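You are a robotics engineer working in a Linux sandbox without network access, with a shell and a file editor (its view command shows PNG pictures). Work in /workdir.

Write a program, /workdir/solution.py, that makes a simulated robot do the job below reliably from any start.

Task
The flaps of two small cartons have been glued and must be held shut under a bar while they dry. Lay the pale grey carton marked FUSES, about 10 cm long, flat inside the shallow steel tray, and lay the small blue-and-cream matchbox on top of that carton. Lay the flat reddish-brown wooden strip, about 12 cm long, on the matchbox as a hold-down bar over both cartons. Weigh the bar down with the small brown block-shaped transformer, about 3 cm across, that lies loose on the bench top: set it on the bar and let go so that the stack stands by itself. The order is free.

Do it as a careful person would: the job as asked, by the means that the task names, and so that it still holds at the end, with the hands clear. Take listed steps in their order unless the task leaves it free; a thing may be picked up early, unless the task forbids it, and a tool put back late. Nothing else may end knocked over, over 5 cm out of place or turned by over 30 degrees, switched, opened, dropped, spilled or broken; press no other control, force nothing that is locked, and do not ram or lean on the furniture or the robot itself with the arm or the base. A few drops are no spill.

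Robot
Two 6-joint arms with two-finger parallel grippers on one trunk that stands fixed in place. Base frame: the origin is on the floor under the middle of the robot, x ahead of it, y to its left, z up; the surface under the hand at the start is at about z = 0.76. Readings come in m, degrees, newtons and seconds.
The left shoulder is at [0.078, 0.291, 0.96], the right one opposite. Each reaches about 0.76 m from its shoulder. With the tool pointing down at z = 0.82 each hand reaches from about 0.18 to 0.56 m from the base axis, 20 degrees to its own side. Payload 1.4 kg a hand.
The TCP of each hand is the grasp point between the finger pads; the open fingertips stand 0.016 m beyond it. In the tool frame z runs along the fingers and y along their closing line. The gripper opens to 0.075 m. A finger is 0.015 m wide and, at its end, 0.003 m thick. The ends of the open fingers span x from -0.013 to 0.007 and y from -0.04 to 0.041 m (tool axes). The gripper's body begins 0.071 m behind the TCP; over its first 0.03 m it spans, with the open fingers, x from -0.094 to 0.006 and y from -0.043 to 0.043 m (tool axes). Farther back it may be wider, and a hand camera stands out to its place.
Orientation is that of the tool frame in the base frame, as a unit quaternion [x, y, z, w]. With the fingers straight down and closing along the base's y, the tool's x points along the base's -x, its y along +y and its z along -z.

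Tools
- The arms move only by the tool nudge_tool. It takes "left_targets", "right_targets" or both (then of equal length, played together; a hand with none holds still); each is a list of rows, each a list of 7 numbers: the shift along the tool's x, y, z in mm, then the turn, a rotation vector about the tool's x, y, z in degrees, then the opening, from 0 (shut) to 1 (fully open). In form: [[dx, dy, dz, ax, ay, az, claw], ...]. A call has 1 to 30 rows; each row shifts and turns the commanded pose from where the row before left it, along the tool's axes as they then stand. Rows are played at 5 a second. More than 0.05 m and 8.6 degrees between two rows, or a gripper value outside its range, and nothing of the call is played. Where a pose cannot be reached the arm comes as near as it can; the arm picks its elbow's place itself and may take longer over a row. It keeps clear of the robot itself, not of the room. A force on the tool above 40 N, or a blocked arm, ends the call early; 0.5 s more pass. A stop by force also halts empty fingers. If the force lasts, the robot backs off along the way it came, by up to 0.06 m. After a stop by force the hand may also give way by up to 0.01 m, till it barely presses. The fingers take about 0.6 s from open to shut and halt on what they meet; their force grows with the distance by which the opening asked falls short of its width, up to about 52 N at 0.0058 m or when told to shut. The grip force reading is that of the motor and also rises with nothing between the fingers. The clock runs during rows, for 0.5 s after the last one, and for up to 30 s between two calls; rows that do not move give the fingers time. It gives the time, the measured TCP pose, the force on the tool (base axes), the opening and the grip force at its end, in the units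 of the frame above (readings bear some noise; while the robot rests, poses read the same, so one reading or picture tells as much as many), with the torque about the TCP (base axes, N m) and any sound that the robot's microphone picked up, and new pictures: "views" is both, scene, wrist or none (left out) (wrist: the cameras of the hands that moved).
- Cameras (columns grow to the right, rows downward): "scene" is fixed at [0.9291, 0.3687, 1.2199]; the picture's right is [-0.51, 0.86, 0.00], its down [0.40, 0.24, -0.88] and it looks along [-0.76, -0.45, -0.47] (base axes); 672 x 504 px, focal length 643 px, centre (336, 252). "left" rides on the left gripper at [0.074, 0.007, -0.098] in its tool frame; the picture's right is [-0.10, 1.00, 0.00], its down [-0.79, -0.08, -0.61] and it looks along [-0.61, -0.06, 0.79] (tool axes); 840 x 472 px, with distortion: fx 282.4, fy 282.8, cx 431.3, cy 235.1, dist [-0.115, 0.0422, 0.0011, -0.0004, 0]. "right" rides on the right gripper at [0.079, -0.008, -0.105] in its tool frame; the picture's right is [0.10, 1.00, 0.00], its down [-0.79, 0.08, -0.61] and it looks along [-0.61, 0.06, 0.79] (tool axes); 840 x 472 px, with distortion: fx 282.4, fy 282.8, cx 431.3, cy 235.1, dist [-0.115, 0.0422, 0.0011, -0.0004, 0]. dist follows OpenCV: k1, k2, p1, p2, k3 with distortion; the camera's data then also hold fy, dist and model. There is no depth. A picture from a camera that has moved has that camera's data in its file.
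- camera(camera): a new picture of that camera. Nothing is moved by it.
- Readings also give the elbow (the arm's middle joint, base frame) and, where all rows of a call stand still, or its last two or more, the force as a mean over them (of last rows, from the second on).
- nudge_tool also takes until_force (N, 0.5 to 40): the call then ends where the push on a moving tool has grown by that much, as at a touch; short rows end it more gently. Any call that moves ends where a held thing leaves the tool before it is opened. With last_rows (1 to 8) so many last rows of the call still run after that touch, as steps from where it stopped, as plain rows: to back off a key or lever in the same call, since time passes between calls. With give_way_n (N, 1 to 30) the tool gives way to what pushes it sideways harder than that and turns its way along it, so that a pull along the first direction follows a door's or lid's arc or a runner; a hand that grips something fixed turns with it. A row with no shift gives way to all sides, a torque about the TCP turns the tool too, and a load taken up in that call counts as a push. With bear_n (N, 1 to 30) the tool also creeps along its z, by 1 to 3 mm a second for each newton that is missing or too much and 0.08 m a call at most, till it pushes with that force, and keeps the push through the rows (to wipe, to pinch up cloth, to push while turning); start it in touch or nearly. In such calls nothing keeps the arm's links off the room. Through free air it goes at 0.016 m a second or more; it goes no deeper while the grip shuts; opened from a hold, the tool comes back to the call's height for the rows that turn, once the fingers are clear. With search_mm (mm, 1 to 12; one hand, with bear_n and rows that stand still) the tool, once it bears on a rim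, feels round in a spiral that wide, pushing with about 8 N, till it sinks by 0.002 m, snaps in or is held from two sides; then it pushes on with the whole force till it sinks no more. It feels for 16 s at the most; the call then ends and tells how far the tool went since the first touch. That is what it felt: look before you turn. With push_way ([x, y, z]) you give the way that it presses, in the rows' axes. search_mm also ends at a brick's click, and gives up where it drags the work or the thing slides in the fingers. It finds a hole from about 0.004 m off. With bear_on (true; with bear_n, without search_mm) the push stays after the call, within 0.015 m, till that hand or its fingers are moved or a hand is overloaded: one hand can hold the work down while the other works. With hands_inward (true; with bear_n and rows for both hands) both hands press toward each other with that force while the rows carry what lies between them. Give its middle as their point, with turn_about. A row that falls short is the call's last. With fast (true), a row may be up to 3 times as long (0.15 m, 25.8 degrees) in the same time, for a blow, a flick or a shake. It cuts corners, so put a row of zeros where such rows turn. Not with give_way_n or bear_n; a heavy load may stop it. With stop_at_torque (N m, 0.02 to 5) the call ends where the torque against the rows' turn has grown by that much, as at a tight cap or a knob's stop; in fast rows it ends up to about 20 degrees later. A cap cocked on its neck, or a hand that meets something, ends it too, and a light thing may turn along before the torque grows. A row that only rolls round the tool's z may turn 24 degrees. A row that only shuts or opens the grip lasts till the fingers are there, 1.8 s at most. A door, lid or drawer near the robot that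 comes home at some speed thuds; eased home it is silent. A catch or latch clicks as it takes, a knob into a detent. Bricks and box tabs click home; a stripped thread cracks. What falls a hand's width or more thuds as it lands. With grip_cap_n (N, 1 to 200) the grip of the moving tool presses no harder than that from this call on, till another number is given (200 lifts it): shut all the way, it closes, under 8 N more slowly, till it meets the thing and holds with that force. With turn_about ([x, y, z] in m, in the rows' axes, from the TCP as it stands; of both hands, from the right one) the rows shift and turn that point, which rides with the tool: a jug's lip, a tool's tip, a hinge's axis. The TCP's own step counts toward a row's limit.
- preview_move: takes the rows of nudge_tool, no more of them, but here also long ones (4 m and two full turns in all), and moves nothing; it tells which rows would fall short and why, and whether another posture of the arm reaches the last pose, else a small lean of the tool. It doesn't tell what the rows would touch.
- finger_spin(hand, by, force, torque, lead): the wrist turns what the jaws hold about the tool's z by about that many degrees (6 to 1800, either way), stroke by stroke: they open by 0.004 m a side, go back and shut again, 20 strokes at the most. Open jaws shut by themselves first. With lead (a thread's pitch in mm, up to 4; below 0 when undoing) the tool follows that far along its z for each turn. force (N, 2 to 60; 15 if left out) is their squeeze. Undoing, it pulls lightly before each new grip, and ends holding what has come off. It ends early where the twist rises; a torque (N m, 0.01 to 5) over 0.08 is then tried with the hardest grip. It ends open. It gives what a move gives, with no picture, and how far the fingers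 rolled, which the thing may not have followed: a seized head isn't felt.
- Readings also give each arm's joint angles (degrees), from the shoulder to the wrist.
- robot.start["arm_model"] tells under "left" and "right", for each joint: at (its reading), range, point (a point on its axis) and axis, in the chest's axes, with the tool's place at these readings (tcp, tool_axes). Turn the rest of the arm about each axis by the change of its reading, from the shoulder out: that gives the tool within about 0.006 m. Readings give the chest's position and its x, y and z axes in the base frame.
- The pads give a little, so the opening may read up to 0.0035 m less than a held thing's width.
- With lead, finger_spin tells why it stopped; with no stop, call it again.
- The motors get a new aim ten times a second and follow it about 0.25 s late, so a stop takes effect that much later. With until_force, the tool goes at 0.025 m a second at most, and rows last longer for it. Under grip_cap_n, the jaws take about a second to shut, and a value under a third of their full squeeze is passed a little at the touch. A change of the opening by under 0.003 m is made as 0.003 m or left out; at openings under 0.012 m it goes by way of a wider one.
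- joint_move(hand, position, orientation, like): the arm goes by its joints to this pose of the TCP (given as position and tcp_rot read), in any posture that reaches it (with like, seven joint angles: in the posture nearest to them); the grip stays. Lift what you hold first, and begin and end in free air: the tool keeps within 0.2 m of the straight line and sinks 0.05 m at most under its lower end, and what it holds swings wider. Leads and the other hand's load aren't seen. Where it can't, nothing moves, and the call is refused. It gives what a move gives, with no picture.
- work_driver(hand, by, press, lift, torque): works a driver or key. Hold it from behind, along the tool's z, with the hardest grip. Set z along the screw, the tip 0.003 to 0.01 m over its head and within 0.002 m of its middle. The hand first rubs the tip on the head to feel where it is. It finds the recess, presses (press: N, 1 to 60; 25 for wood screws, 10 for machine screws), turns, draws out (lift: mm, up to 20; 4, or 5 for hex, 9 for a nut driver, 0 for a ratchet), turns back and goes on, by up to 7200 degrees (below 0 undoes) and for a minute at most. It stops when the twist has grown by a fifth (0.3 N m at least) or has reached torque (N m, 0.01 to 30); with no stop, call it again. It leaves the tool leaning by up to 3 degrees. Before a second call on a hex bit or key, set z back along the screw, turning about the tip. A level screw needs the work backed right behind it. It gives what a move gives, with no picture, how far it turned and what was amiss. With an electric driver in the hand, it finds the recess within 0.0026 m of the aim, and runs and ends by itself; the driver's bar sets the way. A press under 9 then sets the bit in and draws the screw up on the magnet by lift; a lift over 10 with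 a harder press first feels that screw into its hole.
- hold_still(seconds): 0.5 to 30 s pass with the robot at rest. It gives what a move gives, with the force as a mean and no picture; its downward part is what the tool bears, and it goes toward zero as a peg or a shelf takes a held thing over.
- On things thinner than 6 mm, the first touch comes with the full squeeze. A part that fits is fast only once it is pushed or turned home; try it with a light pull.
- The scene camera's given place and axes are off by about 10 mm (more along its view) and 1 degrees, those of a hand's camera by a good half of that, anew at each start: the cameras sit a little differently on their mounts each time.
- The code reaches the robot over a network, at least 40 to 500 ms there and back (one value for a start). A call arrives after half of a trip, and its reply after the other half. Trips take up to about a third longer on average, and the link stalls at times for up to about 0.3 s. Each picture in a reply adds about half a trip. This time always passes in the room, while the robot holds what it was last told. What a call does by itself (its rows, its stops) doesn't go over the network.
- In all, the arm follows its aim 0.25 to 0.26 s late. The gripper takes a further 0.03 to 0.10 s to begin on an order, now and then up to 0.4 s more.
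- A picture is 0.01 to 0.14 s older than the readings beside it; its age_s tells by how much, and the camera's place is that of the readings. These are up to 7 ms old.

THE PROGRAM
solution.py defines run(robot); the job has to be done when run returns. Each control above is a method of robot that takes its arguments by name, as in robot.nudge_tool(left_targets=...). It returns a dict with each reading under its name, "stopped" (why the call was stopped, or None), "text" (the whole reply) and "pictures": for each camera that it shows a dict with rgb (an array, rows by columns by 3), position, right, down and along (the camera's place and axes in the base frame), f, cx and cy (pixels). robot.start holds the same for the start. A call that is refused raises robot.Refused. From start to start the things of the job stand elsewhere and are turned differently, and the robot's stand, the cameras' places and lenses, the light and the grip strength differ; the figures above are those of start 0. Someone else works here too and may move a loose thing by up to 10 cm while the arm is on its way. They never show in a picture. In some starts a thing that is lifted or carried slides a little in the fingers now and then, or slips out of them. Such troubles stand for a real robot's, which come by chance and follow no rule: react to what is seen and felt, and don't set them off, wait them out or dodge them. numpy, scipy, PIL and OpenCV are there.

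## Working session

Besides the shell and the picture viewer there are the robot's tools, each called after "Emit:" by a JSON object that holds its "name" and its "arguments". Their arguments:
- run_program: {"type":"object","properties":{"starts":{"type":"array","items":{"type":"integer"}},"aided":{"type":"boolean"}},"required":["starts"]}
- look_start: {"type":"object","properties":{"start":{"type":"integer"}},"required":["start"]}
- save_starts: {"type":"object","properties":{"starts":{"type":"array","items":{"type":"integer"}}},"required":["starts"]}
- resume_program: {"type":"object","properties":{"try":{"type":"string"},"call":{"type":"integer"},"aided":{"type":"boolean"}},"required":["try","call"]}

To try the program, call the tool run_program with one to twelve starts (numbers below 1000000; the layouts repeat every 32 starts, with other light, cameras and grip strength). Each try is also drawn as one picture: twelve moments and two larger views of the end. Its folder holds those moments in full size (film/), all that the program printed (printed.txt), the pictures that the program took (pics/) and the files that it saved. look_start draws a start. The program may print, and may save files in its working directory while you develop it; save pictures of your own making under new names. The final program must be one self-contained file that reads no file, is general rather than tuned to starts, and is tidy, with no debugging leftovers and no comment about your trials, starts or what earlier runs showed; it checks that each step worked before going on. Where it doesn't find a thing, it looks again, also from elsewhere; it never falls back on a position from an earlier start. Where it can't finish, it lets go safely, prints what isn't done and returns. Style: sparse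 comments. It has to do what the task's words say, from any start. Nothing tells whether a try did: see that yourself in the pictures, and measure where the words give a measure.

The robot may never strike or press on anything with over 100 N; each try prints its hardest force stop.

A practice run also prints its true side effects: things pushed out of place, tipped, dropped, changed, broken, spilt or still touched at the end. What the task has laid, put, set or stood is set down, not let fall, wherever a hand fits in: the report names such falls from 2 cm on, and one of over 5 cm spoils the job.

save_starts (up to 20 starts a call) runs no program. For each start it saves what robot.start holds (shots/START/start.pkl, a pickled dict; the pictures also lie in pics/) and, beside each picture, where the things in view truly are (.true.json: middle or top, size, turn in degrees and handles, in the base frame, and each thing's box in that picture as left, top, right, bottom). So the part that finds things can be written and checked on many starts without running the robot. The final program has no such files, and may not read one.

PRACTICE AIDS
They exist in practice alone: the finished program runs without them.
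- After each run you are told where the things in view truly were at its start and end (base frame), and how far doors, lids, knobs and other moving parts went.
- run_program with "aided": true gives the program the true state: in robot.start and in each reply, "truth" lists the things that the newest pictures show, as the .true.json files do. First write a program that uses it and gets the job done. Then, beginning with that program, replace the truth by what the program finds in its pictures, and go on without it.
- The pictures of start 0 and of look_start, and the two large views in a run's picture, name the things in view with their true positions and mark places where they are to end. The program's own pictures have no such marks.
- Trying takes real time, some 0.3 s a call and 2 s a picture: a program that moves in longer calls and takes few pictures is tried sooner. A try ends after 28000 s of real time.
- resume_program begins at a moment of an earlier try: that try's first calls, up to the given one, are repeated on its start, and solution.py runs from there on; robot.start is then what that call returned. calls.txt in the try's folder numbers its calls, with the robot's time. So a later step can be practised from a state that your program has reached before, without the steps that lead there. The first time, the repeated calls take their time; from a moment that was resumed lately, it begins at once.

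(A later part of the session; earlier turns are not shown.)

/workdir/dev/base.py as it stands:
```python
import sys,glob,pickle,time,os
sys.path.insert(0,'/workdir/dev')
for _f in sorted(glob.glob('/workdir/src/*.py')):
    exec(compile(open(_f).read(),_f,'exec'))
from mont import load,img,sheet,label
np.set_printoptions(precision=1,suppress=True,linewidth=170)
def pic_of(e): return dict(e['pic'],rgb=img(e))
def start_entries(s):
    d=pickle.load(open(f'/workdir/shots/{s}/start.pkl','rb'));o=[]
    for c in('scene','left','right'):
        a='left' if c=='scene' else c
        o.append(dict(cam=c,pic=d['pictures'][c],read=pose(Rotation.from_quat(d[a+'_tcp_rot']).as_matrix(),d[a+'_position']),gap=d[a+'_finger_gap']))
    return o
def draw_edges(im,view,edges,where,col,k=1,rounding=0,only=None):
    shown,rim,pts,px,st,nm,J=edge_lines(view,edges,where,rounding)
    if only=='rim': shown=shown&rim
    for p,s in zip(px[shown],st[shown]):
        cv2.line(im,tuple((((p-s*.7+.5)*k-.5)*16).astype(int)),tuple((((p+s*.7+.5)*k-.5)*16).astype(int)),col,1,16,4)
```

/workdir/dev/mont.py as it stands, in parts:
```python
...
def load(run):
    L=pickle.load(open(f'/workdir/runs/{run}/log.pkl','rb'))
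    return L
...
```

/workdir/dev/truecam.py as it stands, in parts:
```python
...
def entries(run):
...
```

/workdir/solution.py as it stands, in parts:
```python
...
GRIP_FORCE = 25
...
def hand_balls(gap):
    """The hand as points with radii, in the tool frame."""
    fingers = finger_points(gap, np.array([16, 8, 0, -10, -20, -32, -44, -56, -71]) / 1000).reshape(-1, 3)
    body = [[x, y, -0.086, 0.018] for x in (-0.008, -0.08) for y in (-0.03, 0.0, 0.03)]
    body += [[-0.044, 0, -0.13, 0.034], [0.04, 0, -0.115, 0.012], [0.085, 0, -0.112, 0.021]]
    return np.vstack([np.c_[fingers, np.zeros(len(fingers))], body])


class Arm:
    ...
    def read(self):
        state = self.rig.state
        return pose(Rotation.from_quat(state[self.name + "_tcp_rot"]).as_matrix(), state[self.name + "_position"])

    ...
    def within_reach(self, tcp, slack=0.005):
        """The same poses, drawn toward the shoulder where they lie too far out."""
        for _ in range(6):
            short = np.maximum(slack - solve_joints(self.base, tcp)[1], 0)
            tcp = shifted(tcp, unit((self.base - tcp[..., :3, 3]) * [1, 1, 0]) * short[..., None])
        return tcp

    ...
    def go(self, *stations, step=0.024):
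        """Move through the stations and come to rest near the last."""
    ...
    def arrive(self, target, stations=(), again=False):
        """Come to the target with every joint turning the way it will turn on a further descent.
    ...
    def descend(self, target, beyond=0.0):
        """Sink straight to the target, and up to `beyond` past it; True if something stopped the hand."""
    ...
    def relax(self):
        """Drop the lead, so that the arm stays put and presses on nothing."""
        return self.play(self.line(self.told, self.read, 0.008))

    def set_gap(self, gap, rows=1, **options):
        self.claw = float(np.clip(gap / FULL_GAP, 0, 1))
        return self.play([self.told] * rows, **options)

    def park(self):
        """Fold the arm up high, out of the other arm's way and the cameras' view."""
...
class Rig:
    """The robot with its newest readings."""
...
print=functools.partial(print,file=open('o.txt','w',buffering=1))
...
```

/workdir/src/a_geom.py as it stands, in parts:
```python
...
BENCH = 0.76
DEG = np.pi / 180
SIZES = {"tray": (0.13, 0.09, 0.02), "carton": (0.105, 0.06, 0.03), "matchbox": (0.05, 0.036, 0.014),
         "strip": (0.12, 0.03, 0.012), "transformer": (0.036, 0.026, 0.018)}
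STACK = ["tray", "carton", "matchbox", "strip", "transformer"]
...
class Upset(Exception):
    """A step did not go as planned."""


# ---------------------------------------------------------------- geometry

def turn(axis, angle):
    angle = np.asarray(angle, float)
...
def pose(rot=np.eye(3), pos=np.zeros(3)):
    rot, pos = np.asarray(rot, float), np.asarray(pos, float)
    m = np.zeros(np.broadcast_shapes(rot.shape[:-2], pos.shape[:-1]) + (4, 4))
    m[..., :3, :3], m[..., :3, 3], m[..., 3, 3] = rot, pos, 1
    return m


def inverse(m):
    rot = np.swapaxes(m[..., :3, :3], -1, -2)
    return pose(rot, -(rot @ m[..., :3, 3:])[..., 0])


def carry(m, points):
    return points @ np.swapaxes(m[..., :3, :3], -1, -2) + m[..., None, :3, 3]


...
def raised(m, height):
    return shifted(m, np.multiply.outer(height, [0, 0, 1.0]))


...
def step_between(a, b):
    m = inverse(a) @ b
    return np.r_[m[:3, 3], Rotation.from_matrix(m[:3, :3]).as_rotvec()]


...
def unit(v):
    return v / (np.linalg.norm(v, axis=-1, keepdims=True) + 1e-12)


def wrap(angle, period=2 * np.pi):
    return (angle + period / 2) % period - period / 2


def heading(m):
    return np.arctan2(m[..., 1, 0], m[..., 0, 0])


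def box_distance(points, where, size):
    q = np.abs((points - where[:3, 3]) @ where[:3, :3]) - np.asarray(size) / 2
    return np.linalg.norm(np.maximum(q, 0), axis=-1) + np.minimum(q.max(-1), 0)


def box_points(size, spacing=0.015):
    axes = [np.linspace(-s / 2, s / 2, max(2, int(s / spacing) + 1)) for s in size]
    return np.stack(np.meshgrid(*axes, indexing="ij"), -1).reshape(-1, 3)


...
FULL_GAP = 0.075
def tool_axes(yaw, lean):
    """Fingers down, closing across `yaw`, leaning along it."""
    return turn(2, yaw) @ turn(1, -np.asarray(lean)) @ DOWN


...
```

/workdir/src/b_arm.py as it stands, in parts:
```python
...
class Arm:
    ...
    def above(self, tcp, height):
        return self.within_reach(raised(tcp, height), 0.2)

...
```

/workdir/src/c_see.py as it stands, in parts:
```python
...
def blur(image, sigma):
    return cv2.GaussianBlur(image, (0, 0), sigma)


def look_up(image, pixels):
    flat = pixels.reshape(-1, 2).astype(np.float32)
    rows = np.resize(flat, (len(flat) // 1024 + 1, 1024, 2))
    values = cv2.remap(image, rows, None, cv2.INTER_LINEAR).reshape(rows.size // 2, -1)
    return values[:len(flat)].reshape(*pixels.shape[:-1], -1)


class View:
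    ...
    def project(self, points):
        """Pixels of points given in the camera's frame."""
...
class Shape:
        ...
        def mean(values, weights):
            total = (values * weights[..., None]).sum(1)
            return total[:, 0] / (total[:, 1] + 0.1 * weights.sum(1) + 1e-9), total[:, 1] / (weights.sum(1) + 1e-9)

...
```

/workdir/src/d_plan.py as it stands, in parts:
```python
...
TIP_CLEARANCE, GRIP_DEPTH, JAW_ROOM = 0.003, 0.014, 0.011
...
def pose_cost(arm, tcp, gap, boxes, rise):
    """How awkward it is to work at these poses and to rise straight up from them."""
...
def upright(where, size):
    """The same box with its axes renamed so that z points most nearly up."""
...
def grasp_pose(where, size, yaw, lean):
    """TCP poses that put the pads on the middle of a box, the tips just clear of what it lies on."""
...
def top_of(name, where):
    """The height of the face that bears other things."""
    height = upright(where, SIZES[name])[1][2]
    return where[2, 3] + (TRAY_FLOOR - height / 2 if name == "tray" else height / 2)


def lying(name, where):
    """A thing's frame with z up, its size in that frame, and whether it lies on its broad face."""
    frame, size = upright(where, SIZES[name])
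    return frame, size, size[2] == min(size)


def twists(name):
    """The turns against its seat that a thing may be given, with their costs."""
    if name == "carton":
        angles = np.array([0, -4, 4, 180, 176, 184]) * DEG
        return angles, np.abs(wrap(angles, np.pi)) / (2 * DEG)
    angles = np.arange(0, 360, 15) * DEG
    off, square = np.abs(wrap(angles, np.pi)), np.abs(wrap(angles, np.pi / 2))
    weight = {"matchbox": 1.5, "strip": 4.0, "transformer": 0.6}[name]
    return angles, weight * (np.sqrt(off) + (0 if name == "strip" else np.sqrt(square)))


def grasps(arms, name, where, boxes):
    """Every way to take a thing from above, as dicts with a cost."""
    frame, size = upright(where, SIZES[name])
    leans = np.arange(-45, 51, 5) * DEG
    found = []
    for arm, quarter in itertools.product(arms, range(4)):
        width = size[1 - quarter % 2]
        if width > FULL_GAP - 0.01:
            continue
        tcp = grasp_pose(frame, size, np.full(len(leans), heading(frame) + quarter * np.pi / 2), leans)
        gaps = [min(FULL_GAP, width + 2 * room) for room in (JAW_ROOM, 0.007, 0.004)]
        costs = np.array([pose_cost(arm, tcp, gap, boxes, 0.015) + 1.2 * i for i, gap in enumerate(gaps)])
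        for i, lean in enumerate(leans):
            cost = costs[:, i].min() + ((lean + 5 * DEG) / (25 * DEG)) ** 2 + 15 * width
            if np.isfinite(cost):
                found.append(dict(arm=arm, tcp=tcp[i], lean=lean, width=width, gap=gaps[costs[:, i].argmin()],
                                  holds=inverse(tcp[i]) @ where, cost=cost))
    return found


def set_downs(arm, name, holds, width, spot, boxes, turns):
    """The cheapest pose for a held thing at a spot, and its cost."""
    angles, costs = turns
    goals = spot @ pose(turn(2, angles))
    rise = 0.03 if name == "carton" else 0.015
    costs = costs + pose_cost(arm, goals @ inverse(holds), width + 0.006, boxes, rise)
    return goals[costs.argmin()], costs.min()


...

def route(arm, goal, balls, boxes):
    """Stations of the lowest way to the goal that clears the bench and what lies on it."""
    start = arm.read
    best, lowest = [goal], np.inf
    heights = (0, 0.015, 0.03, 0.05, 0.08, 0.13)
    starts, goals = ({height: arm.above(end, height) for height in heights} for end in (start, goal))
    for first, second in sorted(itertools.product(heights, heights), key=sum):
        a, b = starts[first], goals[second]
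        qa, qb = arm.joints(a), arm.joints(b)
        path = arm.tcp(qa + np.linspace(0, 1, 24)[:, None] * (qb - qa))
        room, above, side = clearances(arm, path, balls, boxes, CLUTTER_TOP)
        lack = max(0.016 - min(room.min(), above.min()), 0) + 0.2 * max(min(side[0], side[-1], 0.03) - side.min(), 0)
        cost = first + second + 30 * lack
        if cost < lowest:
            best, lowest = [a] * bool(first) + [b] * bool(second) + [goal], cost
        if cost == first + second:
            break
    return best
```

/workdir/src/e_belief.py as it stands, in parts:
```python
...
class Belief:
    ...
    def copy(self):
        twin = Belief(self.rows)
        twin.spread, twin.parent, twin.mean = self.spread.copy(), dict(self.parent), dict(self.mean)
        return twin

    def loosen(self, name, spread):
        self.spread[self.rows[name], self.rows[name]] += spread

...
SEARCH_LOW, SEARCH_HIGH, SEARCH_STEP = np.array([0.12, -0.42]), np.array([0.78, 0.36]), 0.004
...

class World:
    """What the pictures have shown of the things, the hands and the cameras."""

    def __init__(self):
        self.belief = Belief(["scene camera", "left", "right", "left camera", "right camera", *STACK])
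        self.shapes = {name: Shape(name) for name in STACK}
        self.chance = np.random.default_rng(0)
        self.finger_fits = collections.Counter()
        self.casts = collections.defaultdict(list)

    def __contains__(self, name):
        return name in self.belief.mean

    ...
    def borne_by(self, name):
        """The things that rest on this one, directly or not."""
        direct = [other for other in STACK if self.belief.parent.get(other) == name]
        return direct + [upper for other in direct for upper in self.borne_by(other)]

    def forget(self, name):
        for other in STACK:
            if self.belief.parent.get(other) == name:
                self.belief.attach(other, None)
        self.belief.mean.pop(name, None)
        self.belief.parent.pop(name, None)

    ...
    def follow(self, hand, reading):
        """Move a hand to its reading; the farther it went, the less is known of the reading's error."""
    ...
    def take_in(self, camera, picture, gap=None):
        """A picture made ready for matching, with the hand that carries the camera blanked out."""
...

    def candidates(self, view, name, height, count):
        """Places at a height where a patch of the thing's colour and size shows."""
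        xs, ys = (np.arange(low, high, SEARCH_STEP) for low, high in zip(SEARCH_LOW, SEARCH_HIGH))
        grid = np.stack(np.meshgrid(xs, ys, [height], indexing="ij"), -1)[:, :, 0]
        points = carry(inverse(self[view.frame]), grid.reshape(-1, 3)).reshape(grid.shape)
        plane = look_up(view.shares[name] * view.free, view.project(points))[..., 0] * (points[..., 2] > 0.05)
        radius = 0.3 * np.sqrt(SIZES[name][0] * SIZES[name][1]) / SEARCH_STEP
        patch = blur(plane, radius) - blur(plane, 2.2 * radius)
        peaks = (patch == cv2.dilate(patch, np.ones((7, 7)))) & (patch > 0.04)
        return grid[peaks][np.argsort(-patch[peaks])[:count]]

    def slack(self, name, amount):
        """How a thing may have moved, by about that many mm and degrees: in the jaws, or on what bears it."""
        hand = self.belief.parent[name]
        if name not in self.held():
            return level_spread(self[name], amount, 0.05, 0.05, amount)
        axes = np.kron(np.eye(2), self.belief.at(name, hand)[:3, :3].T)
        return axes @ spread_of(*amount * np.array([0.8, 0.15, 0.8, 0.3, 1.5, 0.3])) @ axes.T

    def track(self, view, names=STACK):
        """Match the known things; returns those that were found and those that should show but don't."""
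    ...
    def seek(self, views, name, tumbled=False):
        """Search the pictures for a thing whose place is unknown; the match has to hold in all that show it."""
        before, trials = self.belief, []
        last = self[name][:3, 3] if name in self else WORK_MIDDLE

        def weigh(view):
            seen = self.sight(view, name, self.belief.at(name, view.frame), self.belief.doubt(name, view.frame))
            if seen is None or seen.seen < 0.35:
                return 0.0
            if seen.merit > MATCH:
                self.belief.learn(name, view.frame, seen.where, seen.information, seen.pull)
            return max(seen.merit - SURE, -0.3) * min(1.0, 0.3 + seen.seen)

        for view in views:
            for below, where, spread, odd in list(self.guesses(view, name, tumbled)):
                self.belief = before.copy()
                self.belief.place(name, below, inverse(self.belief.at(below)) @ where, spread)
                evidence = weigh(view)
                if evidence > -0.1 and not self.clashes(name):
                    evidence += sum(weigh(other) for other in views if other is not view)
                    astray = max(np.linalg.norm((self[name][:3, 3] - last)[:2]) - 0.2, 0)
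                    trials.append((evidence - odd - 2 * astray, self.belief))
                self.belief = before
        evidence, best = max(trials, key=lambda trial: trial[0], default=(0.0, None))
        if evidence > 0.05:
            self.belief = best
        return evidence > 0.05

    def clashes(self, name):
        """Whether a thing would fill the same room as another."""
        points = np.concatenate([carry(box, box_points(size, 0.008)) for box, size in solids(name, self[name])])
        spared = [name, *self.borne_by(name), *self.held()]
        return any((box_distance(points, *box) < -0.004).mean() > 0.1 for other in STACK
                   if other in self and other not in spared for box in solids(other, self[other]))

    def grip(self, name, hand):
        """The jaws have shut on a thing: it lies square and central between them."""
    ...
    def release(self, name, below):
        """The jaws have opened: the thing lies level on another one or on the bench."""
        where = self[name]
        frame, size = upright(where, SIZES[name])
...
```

```bash
cd /workdir && python - <<'E'
s=open('src/d_plan.py').read()
a=s.index('def lying');b=s.index('def twists')
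s=s[:a]+s[b:]
a=s.index('def grasps');b=s.index('def set_downs')
s=s[:a]+'''def grasps(arms, frame, size, boxes):
    """Every way to take an upright box from above, as dicts with a cost."""
    leans = np.arange(-45, 51, 5) * DEG
    found = []
    for arm, quarter in itertools.product(arms, range(4)):
        width = size[1 - quarter % 2]
        if width > FULL_GAP - 0.01:
            continue
        tcp = grasp_pose(frame, size, np.full(len(leans), heading(frame) + quarter * np.pi / 2), leans)
        gaps = [min(FULL_GAP, width + 2 * room) for room in (JAW_ROOM, 0.007, 0.004)]
        costs = np.array([pose_cost(arm, tcp, gap, boxes, 0.015) + 1.2 * i for i, gap in enumerate(gaps)])
        for i, lean in enumerate(leans):
            cost = costs[:, i].min() + ((lean + 5 * DEG) / (25 * DEG)) ** 2 + 15 * width
            if np.isfinite(cost):
                found.append(dict(arm=arm, holds=inverse(tcp[i]) @ frame, width=width,
                                  gap=gaps[costs[:, i].argmin()], cost=cost))
    return found


'''+s[b:]
a=s.index('def set_downs');b=s.index('def route')
s=s[:a]+'''def set_down(grasp, name, spot, boxes, turns):
    """The cheapest turn for a held thing at a spot, and its cost."""
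    angles, costs = turns
    tcp = spot @ pose(turn(2, angles)) @ inverse(grasp["holds"])
    costs = costs + pose_cost(grasp["arm"], tcp, grasp["width"] + 0.008, boxes, 0.03 if name == "carton" else 0.015)
    return angles[costs.argmin()], costs.min()


def best_grasp(options, name, spot, boxes, turns):
    """The grasp that is cheapest together with setting the thing down at the spot."""
    best, lowest = None, np.inf
    for option in sorted(options, key=lambda o: o["cost"]):
        if option["cost"] >= lowest:
            break
        cost = option["cost"] + set_down(option, name, spot, boxes, turns)[1]
        if cost < lowest:
            best, lowest = option, cost
    return best


'''+s[b:]
open('src/d_plan.py','w').write(s)
s=open('src/e_belief.py').read()
s=s.replace('''        self.casts = collections.defaultdict(list)
''','''        self.casts = collections.defaultdict(list)
        self.last_place = dict.fromkeys(STACK, WORK_MIDDLE)
        self.bare = np.zeros(search_grid(BENCH).shape[:2], np.float32)
''')
s=s.replace('''class World:''','''def search_grid(height):
    xs, ys = (np.arange(low, high, SEARCH_STEP) for low, high in zip(SEARCH_LOW, SEARCH_HIGH))
    return np.stack(np.meshgrid(xs, ys, [height], indexing="ij"), -1)[:, :, 0]


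class World:''')
s=s.replace('''    def forget(self, name):
''','''    def lying(self, name):
        return upright(self[name], SIZES[name])

    def forget(self, name):
        if name in self:
            self.last_place[name] = self[name][:3, 3]
''')
s=s.replace('else WORK_MIDDLE\n','else self.last_place[name]\n')
a=s.index('    def candidates');b=s.index('        radius = 0.3')
s=s[:a]+'''    def from_above(self, view, kind, grid):
        points = carry(inverse(self[view.frame]), grid.reshape(-1, 3)).reshape(grid.shape)
        return look_up(view.shares[kind] * view.free, view.project(points))[..., 0] * (points[..., 2] > 0.05)

    def bare_spots(self, name):
        """Places on the bench that were seen to be bare and have room for a thing and the fingers."""
        grid, reach = search_grid(BENCH), np.hypot(*SIZES[name][:2]) / 2
        room = cv2.distanceTransform(np.pad(blur(self.bare, 1.5) > 0.4, 1).astype(np.uint8), cv2.DIST_L2, 5)[1:-1, 1:-1]
        spots = grid[::4, ::4][room[::4, ::4] * SEARCH_STEP > reach + 0.01]
        apart = np.min([box_distance(spots, *box) for box in self.boxes(name)] + [np.ones(len(spots))], 0)
        return spots[apart > reach + 0.02]

    def candidates(self, view, name, height, count):
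        """Places at a height where a patch of the thing's colour and size shows."""
        grid = search_grid(height)
        plane = self.from_above(view, name, grid)
'''+s[b:]
s=s.replace('''    def clashes(self''','''    def take_stock(self, views, tumbled):
        """Check all things against the pictures, and search for those that aren't where they were."""
        found, missing = (set().union(*lists) for lists in zip(*(self.track(view) for view in views)))
        wanted = [name for name in STACK if name not in self or name in missing - found - set(self.held())]
        for name in 2 * wanted:
            if name not in found and self.seek(views, name, tumbled):
                found.add(name)
        for name in set(wanted) - found:
            self.forget(name)
        for view in views:
            self.bare = np.maximum(self.bare, self.from_above(view, "bench", search_grid(BENCH)))
        return found

    def clashes(self''')
s=s.replace('''        frame, size = upright(where, SIZES[name])
        floor''','''        frame, size = self.lying(name)
        floor''')
open('src/e_belief.py','w').write(s)
E
cat > src/f_job.py <<'E'
# ---------------------------------------------------------------- the job

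ANY_TURN = (np.arange(0, 360, 20) * DEG, np.zeros(18))
BOTH_REACH = np.array([0.42, -0.03, BENCH])


def under(name):
    return STACK[STACK.index(name) - 1]


class Job:
    """Builds the stack from the bottom up, and mends whatever goes wrong on the way."""

    def __init__(self, robot):
        self.rig, self.world = Rig(robot), World()
        self.failures = collections.Counter()
        self.arm = self.rig.arms[0]
        self.width, self.handled, self.searches = 0.0, False, 0

    # looking

    def view(self):
        picture = self.rig.picture(self.arm.name)
        self.world.follow(self.arm.name, self.arm.read)
        return self.world.take_in(self.arm.name, picture, self.arm.gap)

    def scene(self):
        return self.world.take_in("scene", self.rig.picture("scene"))

    def look(self, *needed):
        """Update from the hand's camera; one of the needed things has to show where it should."""
        self.check_grip()
        found, missing = self.world.track(self.view())
        if set(needed) & set(missing) and not set(needed) & set(found):
            raise Upset(f"the {needed[0]} is not where it was")
        return bool(set(needed) & set(found))

    def survey(self, arm, point, height):
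        """Look at a place from above, and at the whole bench with the fixed camera."""
        self.use(arm)
        way = unit((point - arm.base) * [1, 1, 0])
        place = [*(point - 0.6 * height * way)[:2], BENCH + height]
        self.travel(pose(tool_axes(np.arctan2(way[1], way[0]), 5 * DEG), place))
        return self.world.take_stock([self.scene(), self.view()], self.handled)

    def search(self, name):
        """Look for a thing from a place not tried lately."""
        if self.searches == 6:
            raise Unfinished(f"the {name} was not found")
        point = self.world.last_place[name] + [[0, 0, 0], [0, 0, 0], [0.05, 0.13, 0], [-0.12, -0.1, 0],
                                               [0.1, -0.08, 0], [-0.1, 0.05, 0]][self.searches]
        arm = self.arm if self.world.held() else self.rig.arms[(self.searches + int(point[1] < -0.12)) % 2]
        height = 0.24 if self.searches < 2 else 0.17
        self.searches += 1
        self.survey(arm, np.clip(point, [0.3, -0.2, 0], [0.65, 0.2, 1]), height)
        if name in self.world:
            self.searches = 0

    # moving

    def use(self, arm):
        """Work with this arm, the other one parked."""
        for other in self.rig.arms:
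            if other is not arm:
                other.park()
        self.arm = arm
        self.world.follow(arm.name, arm.read)

    def hand(self):
        """Where the working hand truly is."""
        self.world.follow(self.arm.name, self.arm.read)
        return self.world[self.arm.name]

    def aim(self, tcp, stiff=0.05):
        """The reading at which the working hand truly has this pose."""
        return self.arm.within_reach(tcp @ inverse(self.world.belief.mean[self.arm.name]), stiff)

    def travel(self, tcp):
        balls, held = hand_balls(self.arm.claw * FULL_GAP if not self.world.held() else self.arm.gap), None
        for held in self.world.held():
            points = carry(self.world.belief.mean[held], box_points(SIZES[held]))
            balls = np.vstack([balls, np.c_[points, np.zeros(len(points))]])
        self.arm.go(*route(self.arm, self.aim(tcp, 0.1), balls, self.world.boxes(held)))

    def line_up(self, target, height, needed):
        """Come to rest that high over the target, as the hand's camera sees it."""
        self.travel(raised(target(), height + 0.035))
        seen = self.look(*needed)
        for attempt in range(4):
            self.arm.arrive(self.aim(raised(target(), height)), again=attempt > 0)
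            seen |= self.look(*needed)
            off = np.linalg.norm((self.hand() - target())[:2, 3])
            spin = abs(step_between(self.hand(), target())[5])
            if off < 0.002 + 0.0005 * attempt and spin < (2 + attempt) * DEG:
                break
        if off > 0.006 or (needed and not seen):
            raise Upset("the hand could not be lined up")

    def lower(self, target, beyond, leeway):
        self.arm.descend(self.aim(target), beyond)
        if (self.hand() - target)[2, 3] > leeway:
            raise Upset("the hand met something on its way down")

    def rise(self, height):
        start = self.arm.read
        self.arm.go(self.arm.above(start, 0.01), self.arm.above(start, 0.022), self.arm.above(start, height), step=0.012)

    def check_grip(self):
        for name in self.world.held():
            if abs(self.arm.gap - self.width) > 0.005:
                self.world.forget(name)
                raise Upset(f"the {name} slipped out")

    # the state of the stack

    def seat(self, name):
        """Where a thing belongs: on the middle of the one below, along the carton or the bar."""
        below = under(name)
        along = self.world.lying("carton" if name == "strip" else below)[0]
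        height = top_of(below, self.world[below]) + self.world.lying(name)[1][2] / 2
        return pose(turn(2, heading(along)), [*self.world[below][:2, 3], height])

    def flat(self, name):
        size = self.world.lying(name)[1]
        return size[2] == min(size) or name == "transformer"

    def seated(self, name):
        if name not in self.world or under(name) not in self.world:
            return False
        frame, size = self.world.lying(name)
        off = inverse(self.seat(name)) @ frame
        if abs(off[2, 3]) > 0.004 or off[2, 2] < np.cos(5 * DEG) or not self.flat(name):
            return False
        if name == "carton":
            return bool(np.all(np.abs(carry(off, box_points(size, 1))[:, :2]) < np.array(SIZES["tray"][:2]) / 2 + 0.001))
        return np.linalg.norm(off[:2, 3]) < (0.012 if self.world.borne_by(name) else 0.008)

    def next_thing(self):
        return next((name for name in STACK[1:] if name in self.world.held() or not self.seated(name)), None)

    def lying_over(self, name, frame, size, margin):
        """The highest of the things not yet stacked that reach over this box."""
        column = raised(frame, size[2] / 2 + 0.05), (size[0] + margin, size[1] + margin, 0.106)
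        over = [other for other in STACK[STACK.index(self.next_thing()):] if other != name and other in self.world
                and (box_distance(carry(self.world[other], box_points(SIZES[other], 0.006)), *column) < 0).any()]
        return max(over, key=lambda other: self.world[other][2, 3], default=None)

    def in_the_way(self, name):
        size = self.world.lying(name)[1]
        return self.lying_over(name, raised(self.seat(name), -size[2]), size, 0.004)

    def destinations(self, name):
        """Where to put a thing, best first: its seat if that is ready, else bare places on the bench."""
        if name == self.next_thing() and under(name) in self.world and self.flat(name) and not self.in_the_way(name):
            yield under(name), lambda: self.seat(name), twists(name)
        spots = self.world.bare_spots(name) + [0, 0, self.world.lying(name)[1][2] / 2]
        costs = np.linalg.norm(spots - BOTH_REACH, axis=1)
        costs += 0.3 * (np.linalg.norm((spots - self.world[name][:3, 3])[:, :2], axis=1) < 0.04)
        for spot in spots[np.argsort(costs)[:60:6]]:
            yield None, lambda spot=spot: pose(pos=spot), ANY_TURN

    # picking and placing

    def plan(self, name):
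        boxes = self.world.boxes(name)
        options = grasps(self.rig.arms, *self.world.lying(name), boxes)
        for option in options:
            option["cost"] += min(self.failures[name], 4) * self.world.chance.random()
        for _, spot, turns in self.destinations(name):
            grasp = best_grasp(options, name, spot(), boxes, turns)
            if grasp:
                return grasp
        raise Unfinished(f"the {name} is out of reach")

    def take(self, name):
        grasp = self.plan(name)
        if not self.world.finger_fits[grasp["arm"].name]:
            self.survey(grasp["arm"], WORK_MIDDLE, 0.2)
            self.world.finger_fits[self.arm.name] += 1
            return
        self.use(grasp["arm"])
        self.arm.claw, self.width = grasp["gap"] / FULL_GAP, grasp["width"]
        depth = min(self.world.lying(name)[1][2], GRIP_DEPTH)

        def target():
            return self.world.lying(name)[0] @ inverse(grasp["holds"])

        self.world.belief.loosen(name, self.world.slack(name, 2))
        self.line_up(target, depth + 0.01, [name])
        self.handled = True
        self.lower(target(), 0.0, 0.005)
        self.look(name)
        self.arm.set_gap(0, grip_cap_n=GRIP_FORCE)
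        self.hand()
        self.world.grip(name, self.arm.name)
        self.check_grip()
        self.rise(0.03)
        self.look()

    def put(self, name):
        def holds():
            return inverse(self.world[self.arm.name]) @ self.world.lying(name)[0]

        for below, spot, turns in self.destinations(name):
            grasp = dict(arm=self.arm, holds=holds(), width=self.width)
            angle, cost = set_down(grasp, name, spot(), self.world.boxes(name), turns)
            if np.isfinite(cost):
                break
        else:
            raise Unfinished(f"there is no place to set the {name} down")

        def target():
            return spot() @ pose(turn(2, angle)) @ inverse(holds())

        self.line_up(target, 0.026 if below == "tray" else 0.011, STACK[:STACK.index(name)][::-1] if below else [])
        self.lower(target(), 0.014, 0.008)
        self.let_go(name, below)
        self.look(name)

    def let_go(self, name, below):
        self.check_grip()
        self.arm.relax()
        self.hand()
        self.world.release(name, below)
        self.arm.set_gap(self.width + 2 * JAW_ROOM)
        self.rise(0.06)

    def recover(self):
        """Let go of all but a good hold, draw back and look at everything."""
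        try:
            self.check_grip()
        except Upset:
            pass
        if not self.world.held() and self.arm.claw < 0.1:
            self.arm.set_gap(self.width + 2 * JAW_ROOM)
        if not self.arm.parked:
            self.rise(0.03 if self.world.held() else max(0.03, 0.89 - self.arm.read[2, 3]))
        self.world.take_stock([self.scene(), self.view()], self.handled)

    def advance(self):
        """Do the next step; True once the stack has been seen to stand with the hands away."""
        name = self.next_thing()
        unknown = [other for other in STACK[:STACK.index(name or STACK[-1]) + 1] if other not in self.world]
        if unknown:
            self.search(unknown[0])
        elif self.world.held():
            self.put(self.world.held()[0])
        elif name:
            name = self.in_the_way(name) or name
            self.take(self.lying_over(name, *self.world.lying(name), -0.004) or name)
        else:
            found = self.survey(self.arm, self.world["tray"][:3, 3], 0.17)
            self.arm.park()
            return STACK[-1] in found and self.next_thing() is None
        return False

    def work(self):
        upset = False
        for _ in range(60):
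            try:
                if upset:
                    self.recover()
                upset = False
                if self.advance():
                    return
            except (Upset, self.rig.robot.Refused) as reason:
                print("Trying again:", reason)
                self.failures[self.next_thing()] += 1
                upset = True
                if max(self.failures.values()) > 10:
                    break
        raise Unfinished("too many attempts failed")

    def give_up(self):
        """Set down whatever is held right where it is, and fold the arms."""
        for name in self.world.held():
            drop = self.world[name][2, 3] - BENCH
            self.arm.descend(raised(self.arm.read, -drop))
            self.let_go(name, None)
        self.arm.park()


def run(robot):
    job = Job(robot)
    try:
        job.work()
    except Unfinished as reason:
        first = job.next_thing() or STACK[-1]
        print(f"Not done: {reason}. Not stacked: {', '.join(STACK[STACK.index(first):])}.")
        try:
            job.give_up()
        except (Upset, robot.Refused) as trouble:
            print("Could not clear the hand:", trouble)
    else:
        print("Done: the carton, matchbox, strip and transformer stand stacked in the tray.")
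E
python - <<'E'
s=open('/workdir/src/a_geom.py').read()
s=s.replace('''    """A step did not go as planned."""
''','''    """A step did not go as planned."""


class Unfinished(Exception):
    """The job cannot be finished."""
''')
open('/workdir/src/a_geom.py','w').write(s)
E
cat > dev/hook.py <<'E'


# ==== development hooks
import pickle,functools,time,traceback
np.set_printoptions(precision=1,suppress=True,linewidth=200)
_plain_run=run
def run(robot):
    out=open('o.txt','w',buffering=1);LOG=[];P=functools.partial(print,file=out);J=[];TR={}
    TN={'fuse box':'carton','parts tray':'tray','matchbox':'matchbox','wooden offcut':'strip','small transformer':'transformer'}
    def hook(cls,fn,after=None,before=None):
        old=getattr(cls,fn)
        def new(self,*a,**k):
            if before: before(self,*a,**k)
            r=old(self,*a,**k)
            if after: after(self,r,*a,**k)
            return r
        setattr(cls,fn,new)
    hook(Job,'__init__',lambda s,r,*a:J.append(s))
    T=lambda:'%.0fs #%d'%(J[0].rig.state['time_s'],N[0]);N=[0];cur={}
    def called(s,r,c,**k):
        N[0]+=1
        if r.get('stopped') or 'out of reach' in r['text'] or 'sound' in r['text']: P('   !!',T(),r.get('stopped'),[l for l in r['text'].split('\n') if 'out of reach' in l or 'sound' in l])
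        for t in r.get('truth',[]):
            if t['name'] in TN: n=TN[t['name']];TR[n]=(pose(turn(2,(t['yaw']+(0 if n in('tray','strip') else 90))*DEG),t['centre']),t.get('tilt',0))
    hook(Rig,'call',called)
    def taken(s,v,cam,pic,gap=None):
        cur.clear();cur.update(cam=cam,pic=dict(pic,rgb=cv2.imencode('.png',pic['rgb'])[1]),gap=gap,read=J[0].arm.read,tag=T()+' '+TAG[0],T=dict(TR),belief=s.belief.copy(),casts=[*s.casts[cam]],fits=dict(s.finger_fits));LOG.append(dict(cur));v.log=LOG[-1]
    TAG=['start'];hook(World,'take_in',taken);S={}
    hook(World,'sight',lambda s,r,v,n,*a:S.setdefault(n,[]).append(r))
    def tracked(s,r,v,*a):
        o=''
        for n,l in S.items():
            l=[x for x in l if x]
            if l and (len(l)>1 or n in s.held()): o+=' %s%s %s v%.1f'%(n[:5],'+' if n in r[0] else '-' if n in r[1] else '?','/'.join('%.2f'%x.merit for x in l),l[0].seen)
        P('   ',len(LOG)-1,v.frame[0],o);v.log['after']=s.belief.copy();v.log['found']=r
    hook(World,'track',tracked,lambda *a:S.clear())
    def sought(s,r,vs,n,*a):
        P('   seek',n,r,*([s[n][:3,3]*1e3,'up',s[n][2,:3],'on',s.belief.parent[n]] if r else []),'best',sorted([round(x.merit,2) for x in S.get(n,[]) if x and x.seen>.35])[::-1][:7],'true',TR[n][0][:3,3]*1e3 if n in TR else '')
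        for v in vs: v.log['after']=s.belief.copy()
    hook(World,'seek',sought,lambda *a:S.clear())
    def stage(fn):
        def b(s,*a): TAG[0]=fn+' '+(a[0] if a and isinstance(a[0],str) else '');P(T(),TAG[0])
        hook(Job,fn,None,b)
    for fn in('take','put','recover','search','survey','give_up'): stage(fn)
    def planned(s,g,n):
        t=s.world.lying(n)[0]@inverse(g['holds']);P('   plan',g['arm'].name,'lean %.0f'%(np.arcsin(t[2,0])/DEG),'width',g['width'],'gap %.3f cost %.1f'%(g['gap'],g['cost']))
    hook(Job,'plan',planned)
    hook(Job,'line_up',lambda s,r,t,h,n:P('   lined',(s.hand()-raised(t(),h))[:3,3]*1e3,step_between(t(),s.hand())[3:]/DEG,'E',step_between(np.eye(4),s.world.belief.mean[s.arm.name])*np.repeat([1e3,1/DEG],3)))
    hook(Arm,'descend',lambda s,r,t,b=0:P('   down',T(),r,(s.read-t)[:3,3]*1e3))
    def looked(s,r,*a):
        for n in s.world.held(): P('      holds',s.world.belief.mean[n][:3,3]*1e3,'tilt %.1f'%(np.arccos(min(1,s.world.lying(n)[0][2,2]))/DEG),'gap',s.arm.gap)
    hook(Job,'look',looked)
    def placed(s,r,n):
        if under(n) in s.world and n in s.world: P('   placed',s.seated(n),(s.world[n]-s.seat(n))[:3,3]*1e3,'twist %.0f'%(wrap(heading(s.world.lying(n)[0])-heading(s.seat(n)),np.pi)/DEG),*(['true',(TR[n][0]-TR[under(n)][0])[:3,3]*1e3] if n in TR and under(n) in TR else []))
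    hook(Job,'put',placed)
    hook(Upset,'__init__',None,lambda s,m:P('   UPSET',T(),m))
    try: _plain_run(robot)
    except Exception: P(traceback.format_exc());raise
    finally: P(T(),'end');pickle.dump([{k:(vars(v) if isinstance(v,Belief) else v) for k,v in e.items()} for e in LOG],open('log.pkl','wb'))
E
cat > build.sh <<'E'
#!/bin/bash
cd /workdir; : > solution.py
for f in src/*.py; do [ -s solution.py ] && printf '\n\n' >> solution.py; cat $f >> solution.py; done
for h in "$@"; do cat dev/$h.py >> solution.py; done
python -c "import ast;ast.parse(open('solution.py').read())"; wc -l solution.py
E
chmod +x build.sh; ./build.sh hook
cat > dev/t_job0.py <<'E'
from truecam import *
class Stop(BaseException): pass
class Fake:
    Refused=type('Refused',(Exception,),{})
    def __init__(s,k): s.start=pickle.load(open(f'/workdir/shots/{k}/start.pkl','rb'))
for k in range(20):
    f=Fake(k);j=Job(f);W=j.world;t=time.time();T=entries(f'shot{k}')[0]['T']
    W.follow('left',j.arm.read)
    W.take_stock([W.take_in('scene',f.start['pictures']['scene']),W.take_in('left',f.start['pictures']['left'],j.arm.gap)],False);t1=time.time()
    g=j.plan('carton')
    print(k,[(n[:3],int(np.linalg.norm(W[n][:2,3]-T[n][0][:2,3])*1e3),int(abs(wrap(heading(W[n])-heading(T[n][0]),np.pi))/DEG)) if n in W else None for n in STACK],'%.1f %.1f'%(t1-t,time.time()-t1),[len(W.bare_spots(n)) for n in STACK[1:]],j.next_thing(),j.in_the_way('carton'),g['arm'].name)
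E
export OMP_NUM_THREADS=1 OPENBLAS_NUM_THREADS=1; python dev/t_job0.py
```

```text
1467 solution.py
0 [('tra', 20, 2), ('car', 26, 1), ('mat', 23, 2), ('str', 70, 1), ('tra', 17, 0)] 3.7 0.0 [22, 228, 24, 345] carton None left
1 [('tra', 12, 0), ('car', 13, 0), ('mat', 11, 1), ('str', 11, 0), ('tra', 12, 2)] 2.7 0.0 [35, 195, 26, 313] carton None right
2 [('tra', 30, 1), ('car', 29, 1), ('mat', 30, 1), ('str', 28, 1), ('tra', 34, 3)] 2.7 0.0 [156, 388, 150, 498] carton None left
3 [('tra', 17, 1), ('car', 24, 1), ('mat', 15, 0), ('str', 16, 1), ('tra', 18, 0)] 2.6 0.0 [17, 184, 10, 281] carton None right
4 [('tra', 2, 0), ('car', 3, 0), ('mat', 3, 0), ('str', 23, 0), ('tra', 1, 1)] 2.7 0.0 [41, 190, 33, 289] carton None right
5 [('tra', 14, 0), ('car', 17, 0), ('mat', 15, 1), ('str', 10, 0), ('tra', 8, 0)] 2.6 0.0 [54, 207, 49, 330] carton None right
6 [('tra', 18, 0), ('car', 19, 0), ('mat', 20, 0), ('str', 17, 0), ('tra', 19, 0)] 2.9 0.0 [152, 416, 143, 541] carton None left
7 [('tra', 5, 0), ('car', 6, 0), ('mat', 5, 0), ('str', 6, 0), ('tra', 5, 3)] 2.8 0.0 [98, 382, 88, 530] carton None right
8 [('tra', 6, 0), ('car', 7, 0), ('mat', 11, 0), ('str', 3, 1), ('tra', 6, 2)] 2.8 0.0 [75, 307, 66, 426] carton None right
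9 [('tra', 11, 1), ('car', 12, 0), ('mat', 12, 1), ('str', 14, 0), ('tra', 10, 2)] 2.4 0.0 [82, 294, 70, 423] carton None right
10 [('tra', 15, 1), ('car', 7, 0), ('mat', 19, 1), ('str', 10, 0), ('tra', 15, 0)] 2.7 0.0 [31, 183, 28, 281] carton None left
11 [('tra', 27, 0), ('car', 19, 0), ('mat', 20, 0), ('str', 54, 1), ('tra', 29, 4)] 3.6 0.0 [57, 336, 51, 477] carton None right
12 [('tra', 36, 2), ('car', 36, 1), ('mat', 36, 1), ('str', 34, 1), ('tra', 30, 2)] 3.1 0.0 [115, 358, 109, 524] carton None right
13 [('tra', 15, 0), ('car', 18, 0), ('mat', 20, 0), ('str', 12, 0), ('tra', 13, 2)] 2.6 0.0 [28, 242, 25, 351] carton None right
14 [('tra', 17, 0), ('car', 24, 1), ('mat', 22, 0), ('str', 18, 1), ('tra', 15, 0)] 2.7 0.0 [70, 326, 63, 478] carton None left
15 [('tra', 15, 0), ('car', 20, 1), ('mat', 18, 0), ('str', 65, 2), ('tra', 17, 0)] 2.4 0.0 [33, 210, 20, 315] carton None left
16 [('tra', 27, 1), ('car', 39, 2), ('mat', 20, 2), ('str', 25, 2), ('tra', 14, 3)] 2.6 0.0 [5, 142, 2, 260] carton None right
17 [('tra', 5, 0), ('car', 2, 0), ('mat', 4, 0), ('str', 4, 0), ('tra', 7, 1)] 2.8 0.0 [101, 384, 90, 564] carton None left
18 [('tra', 7, 0), ('car', 7, 0), ('mat', 7, 1), ('str', 7, 0), ('tra', 7, 0)] 2.2 0.0 [28, 218, 26, 331] carton None right
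19 [('tra', 28, 1), ('car', 35, 0), ('mat', 34, 1), ('str', 29, 1), ('tra', 27, 2)] 2.5 0.0 [70, 240, 66, 342] carton None right
```

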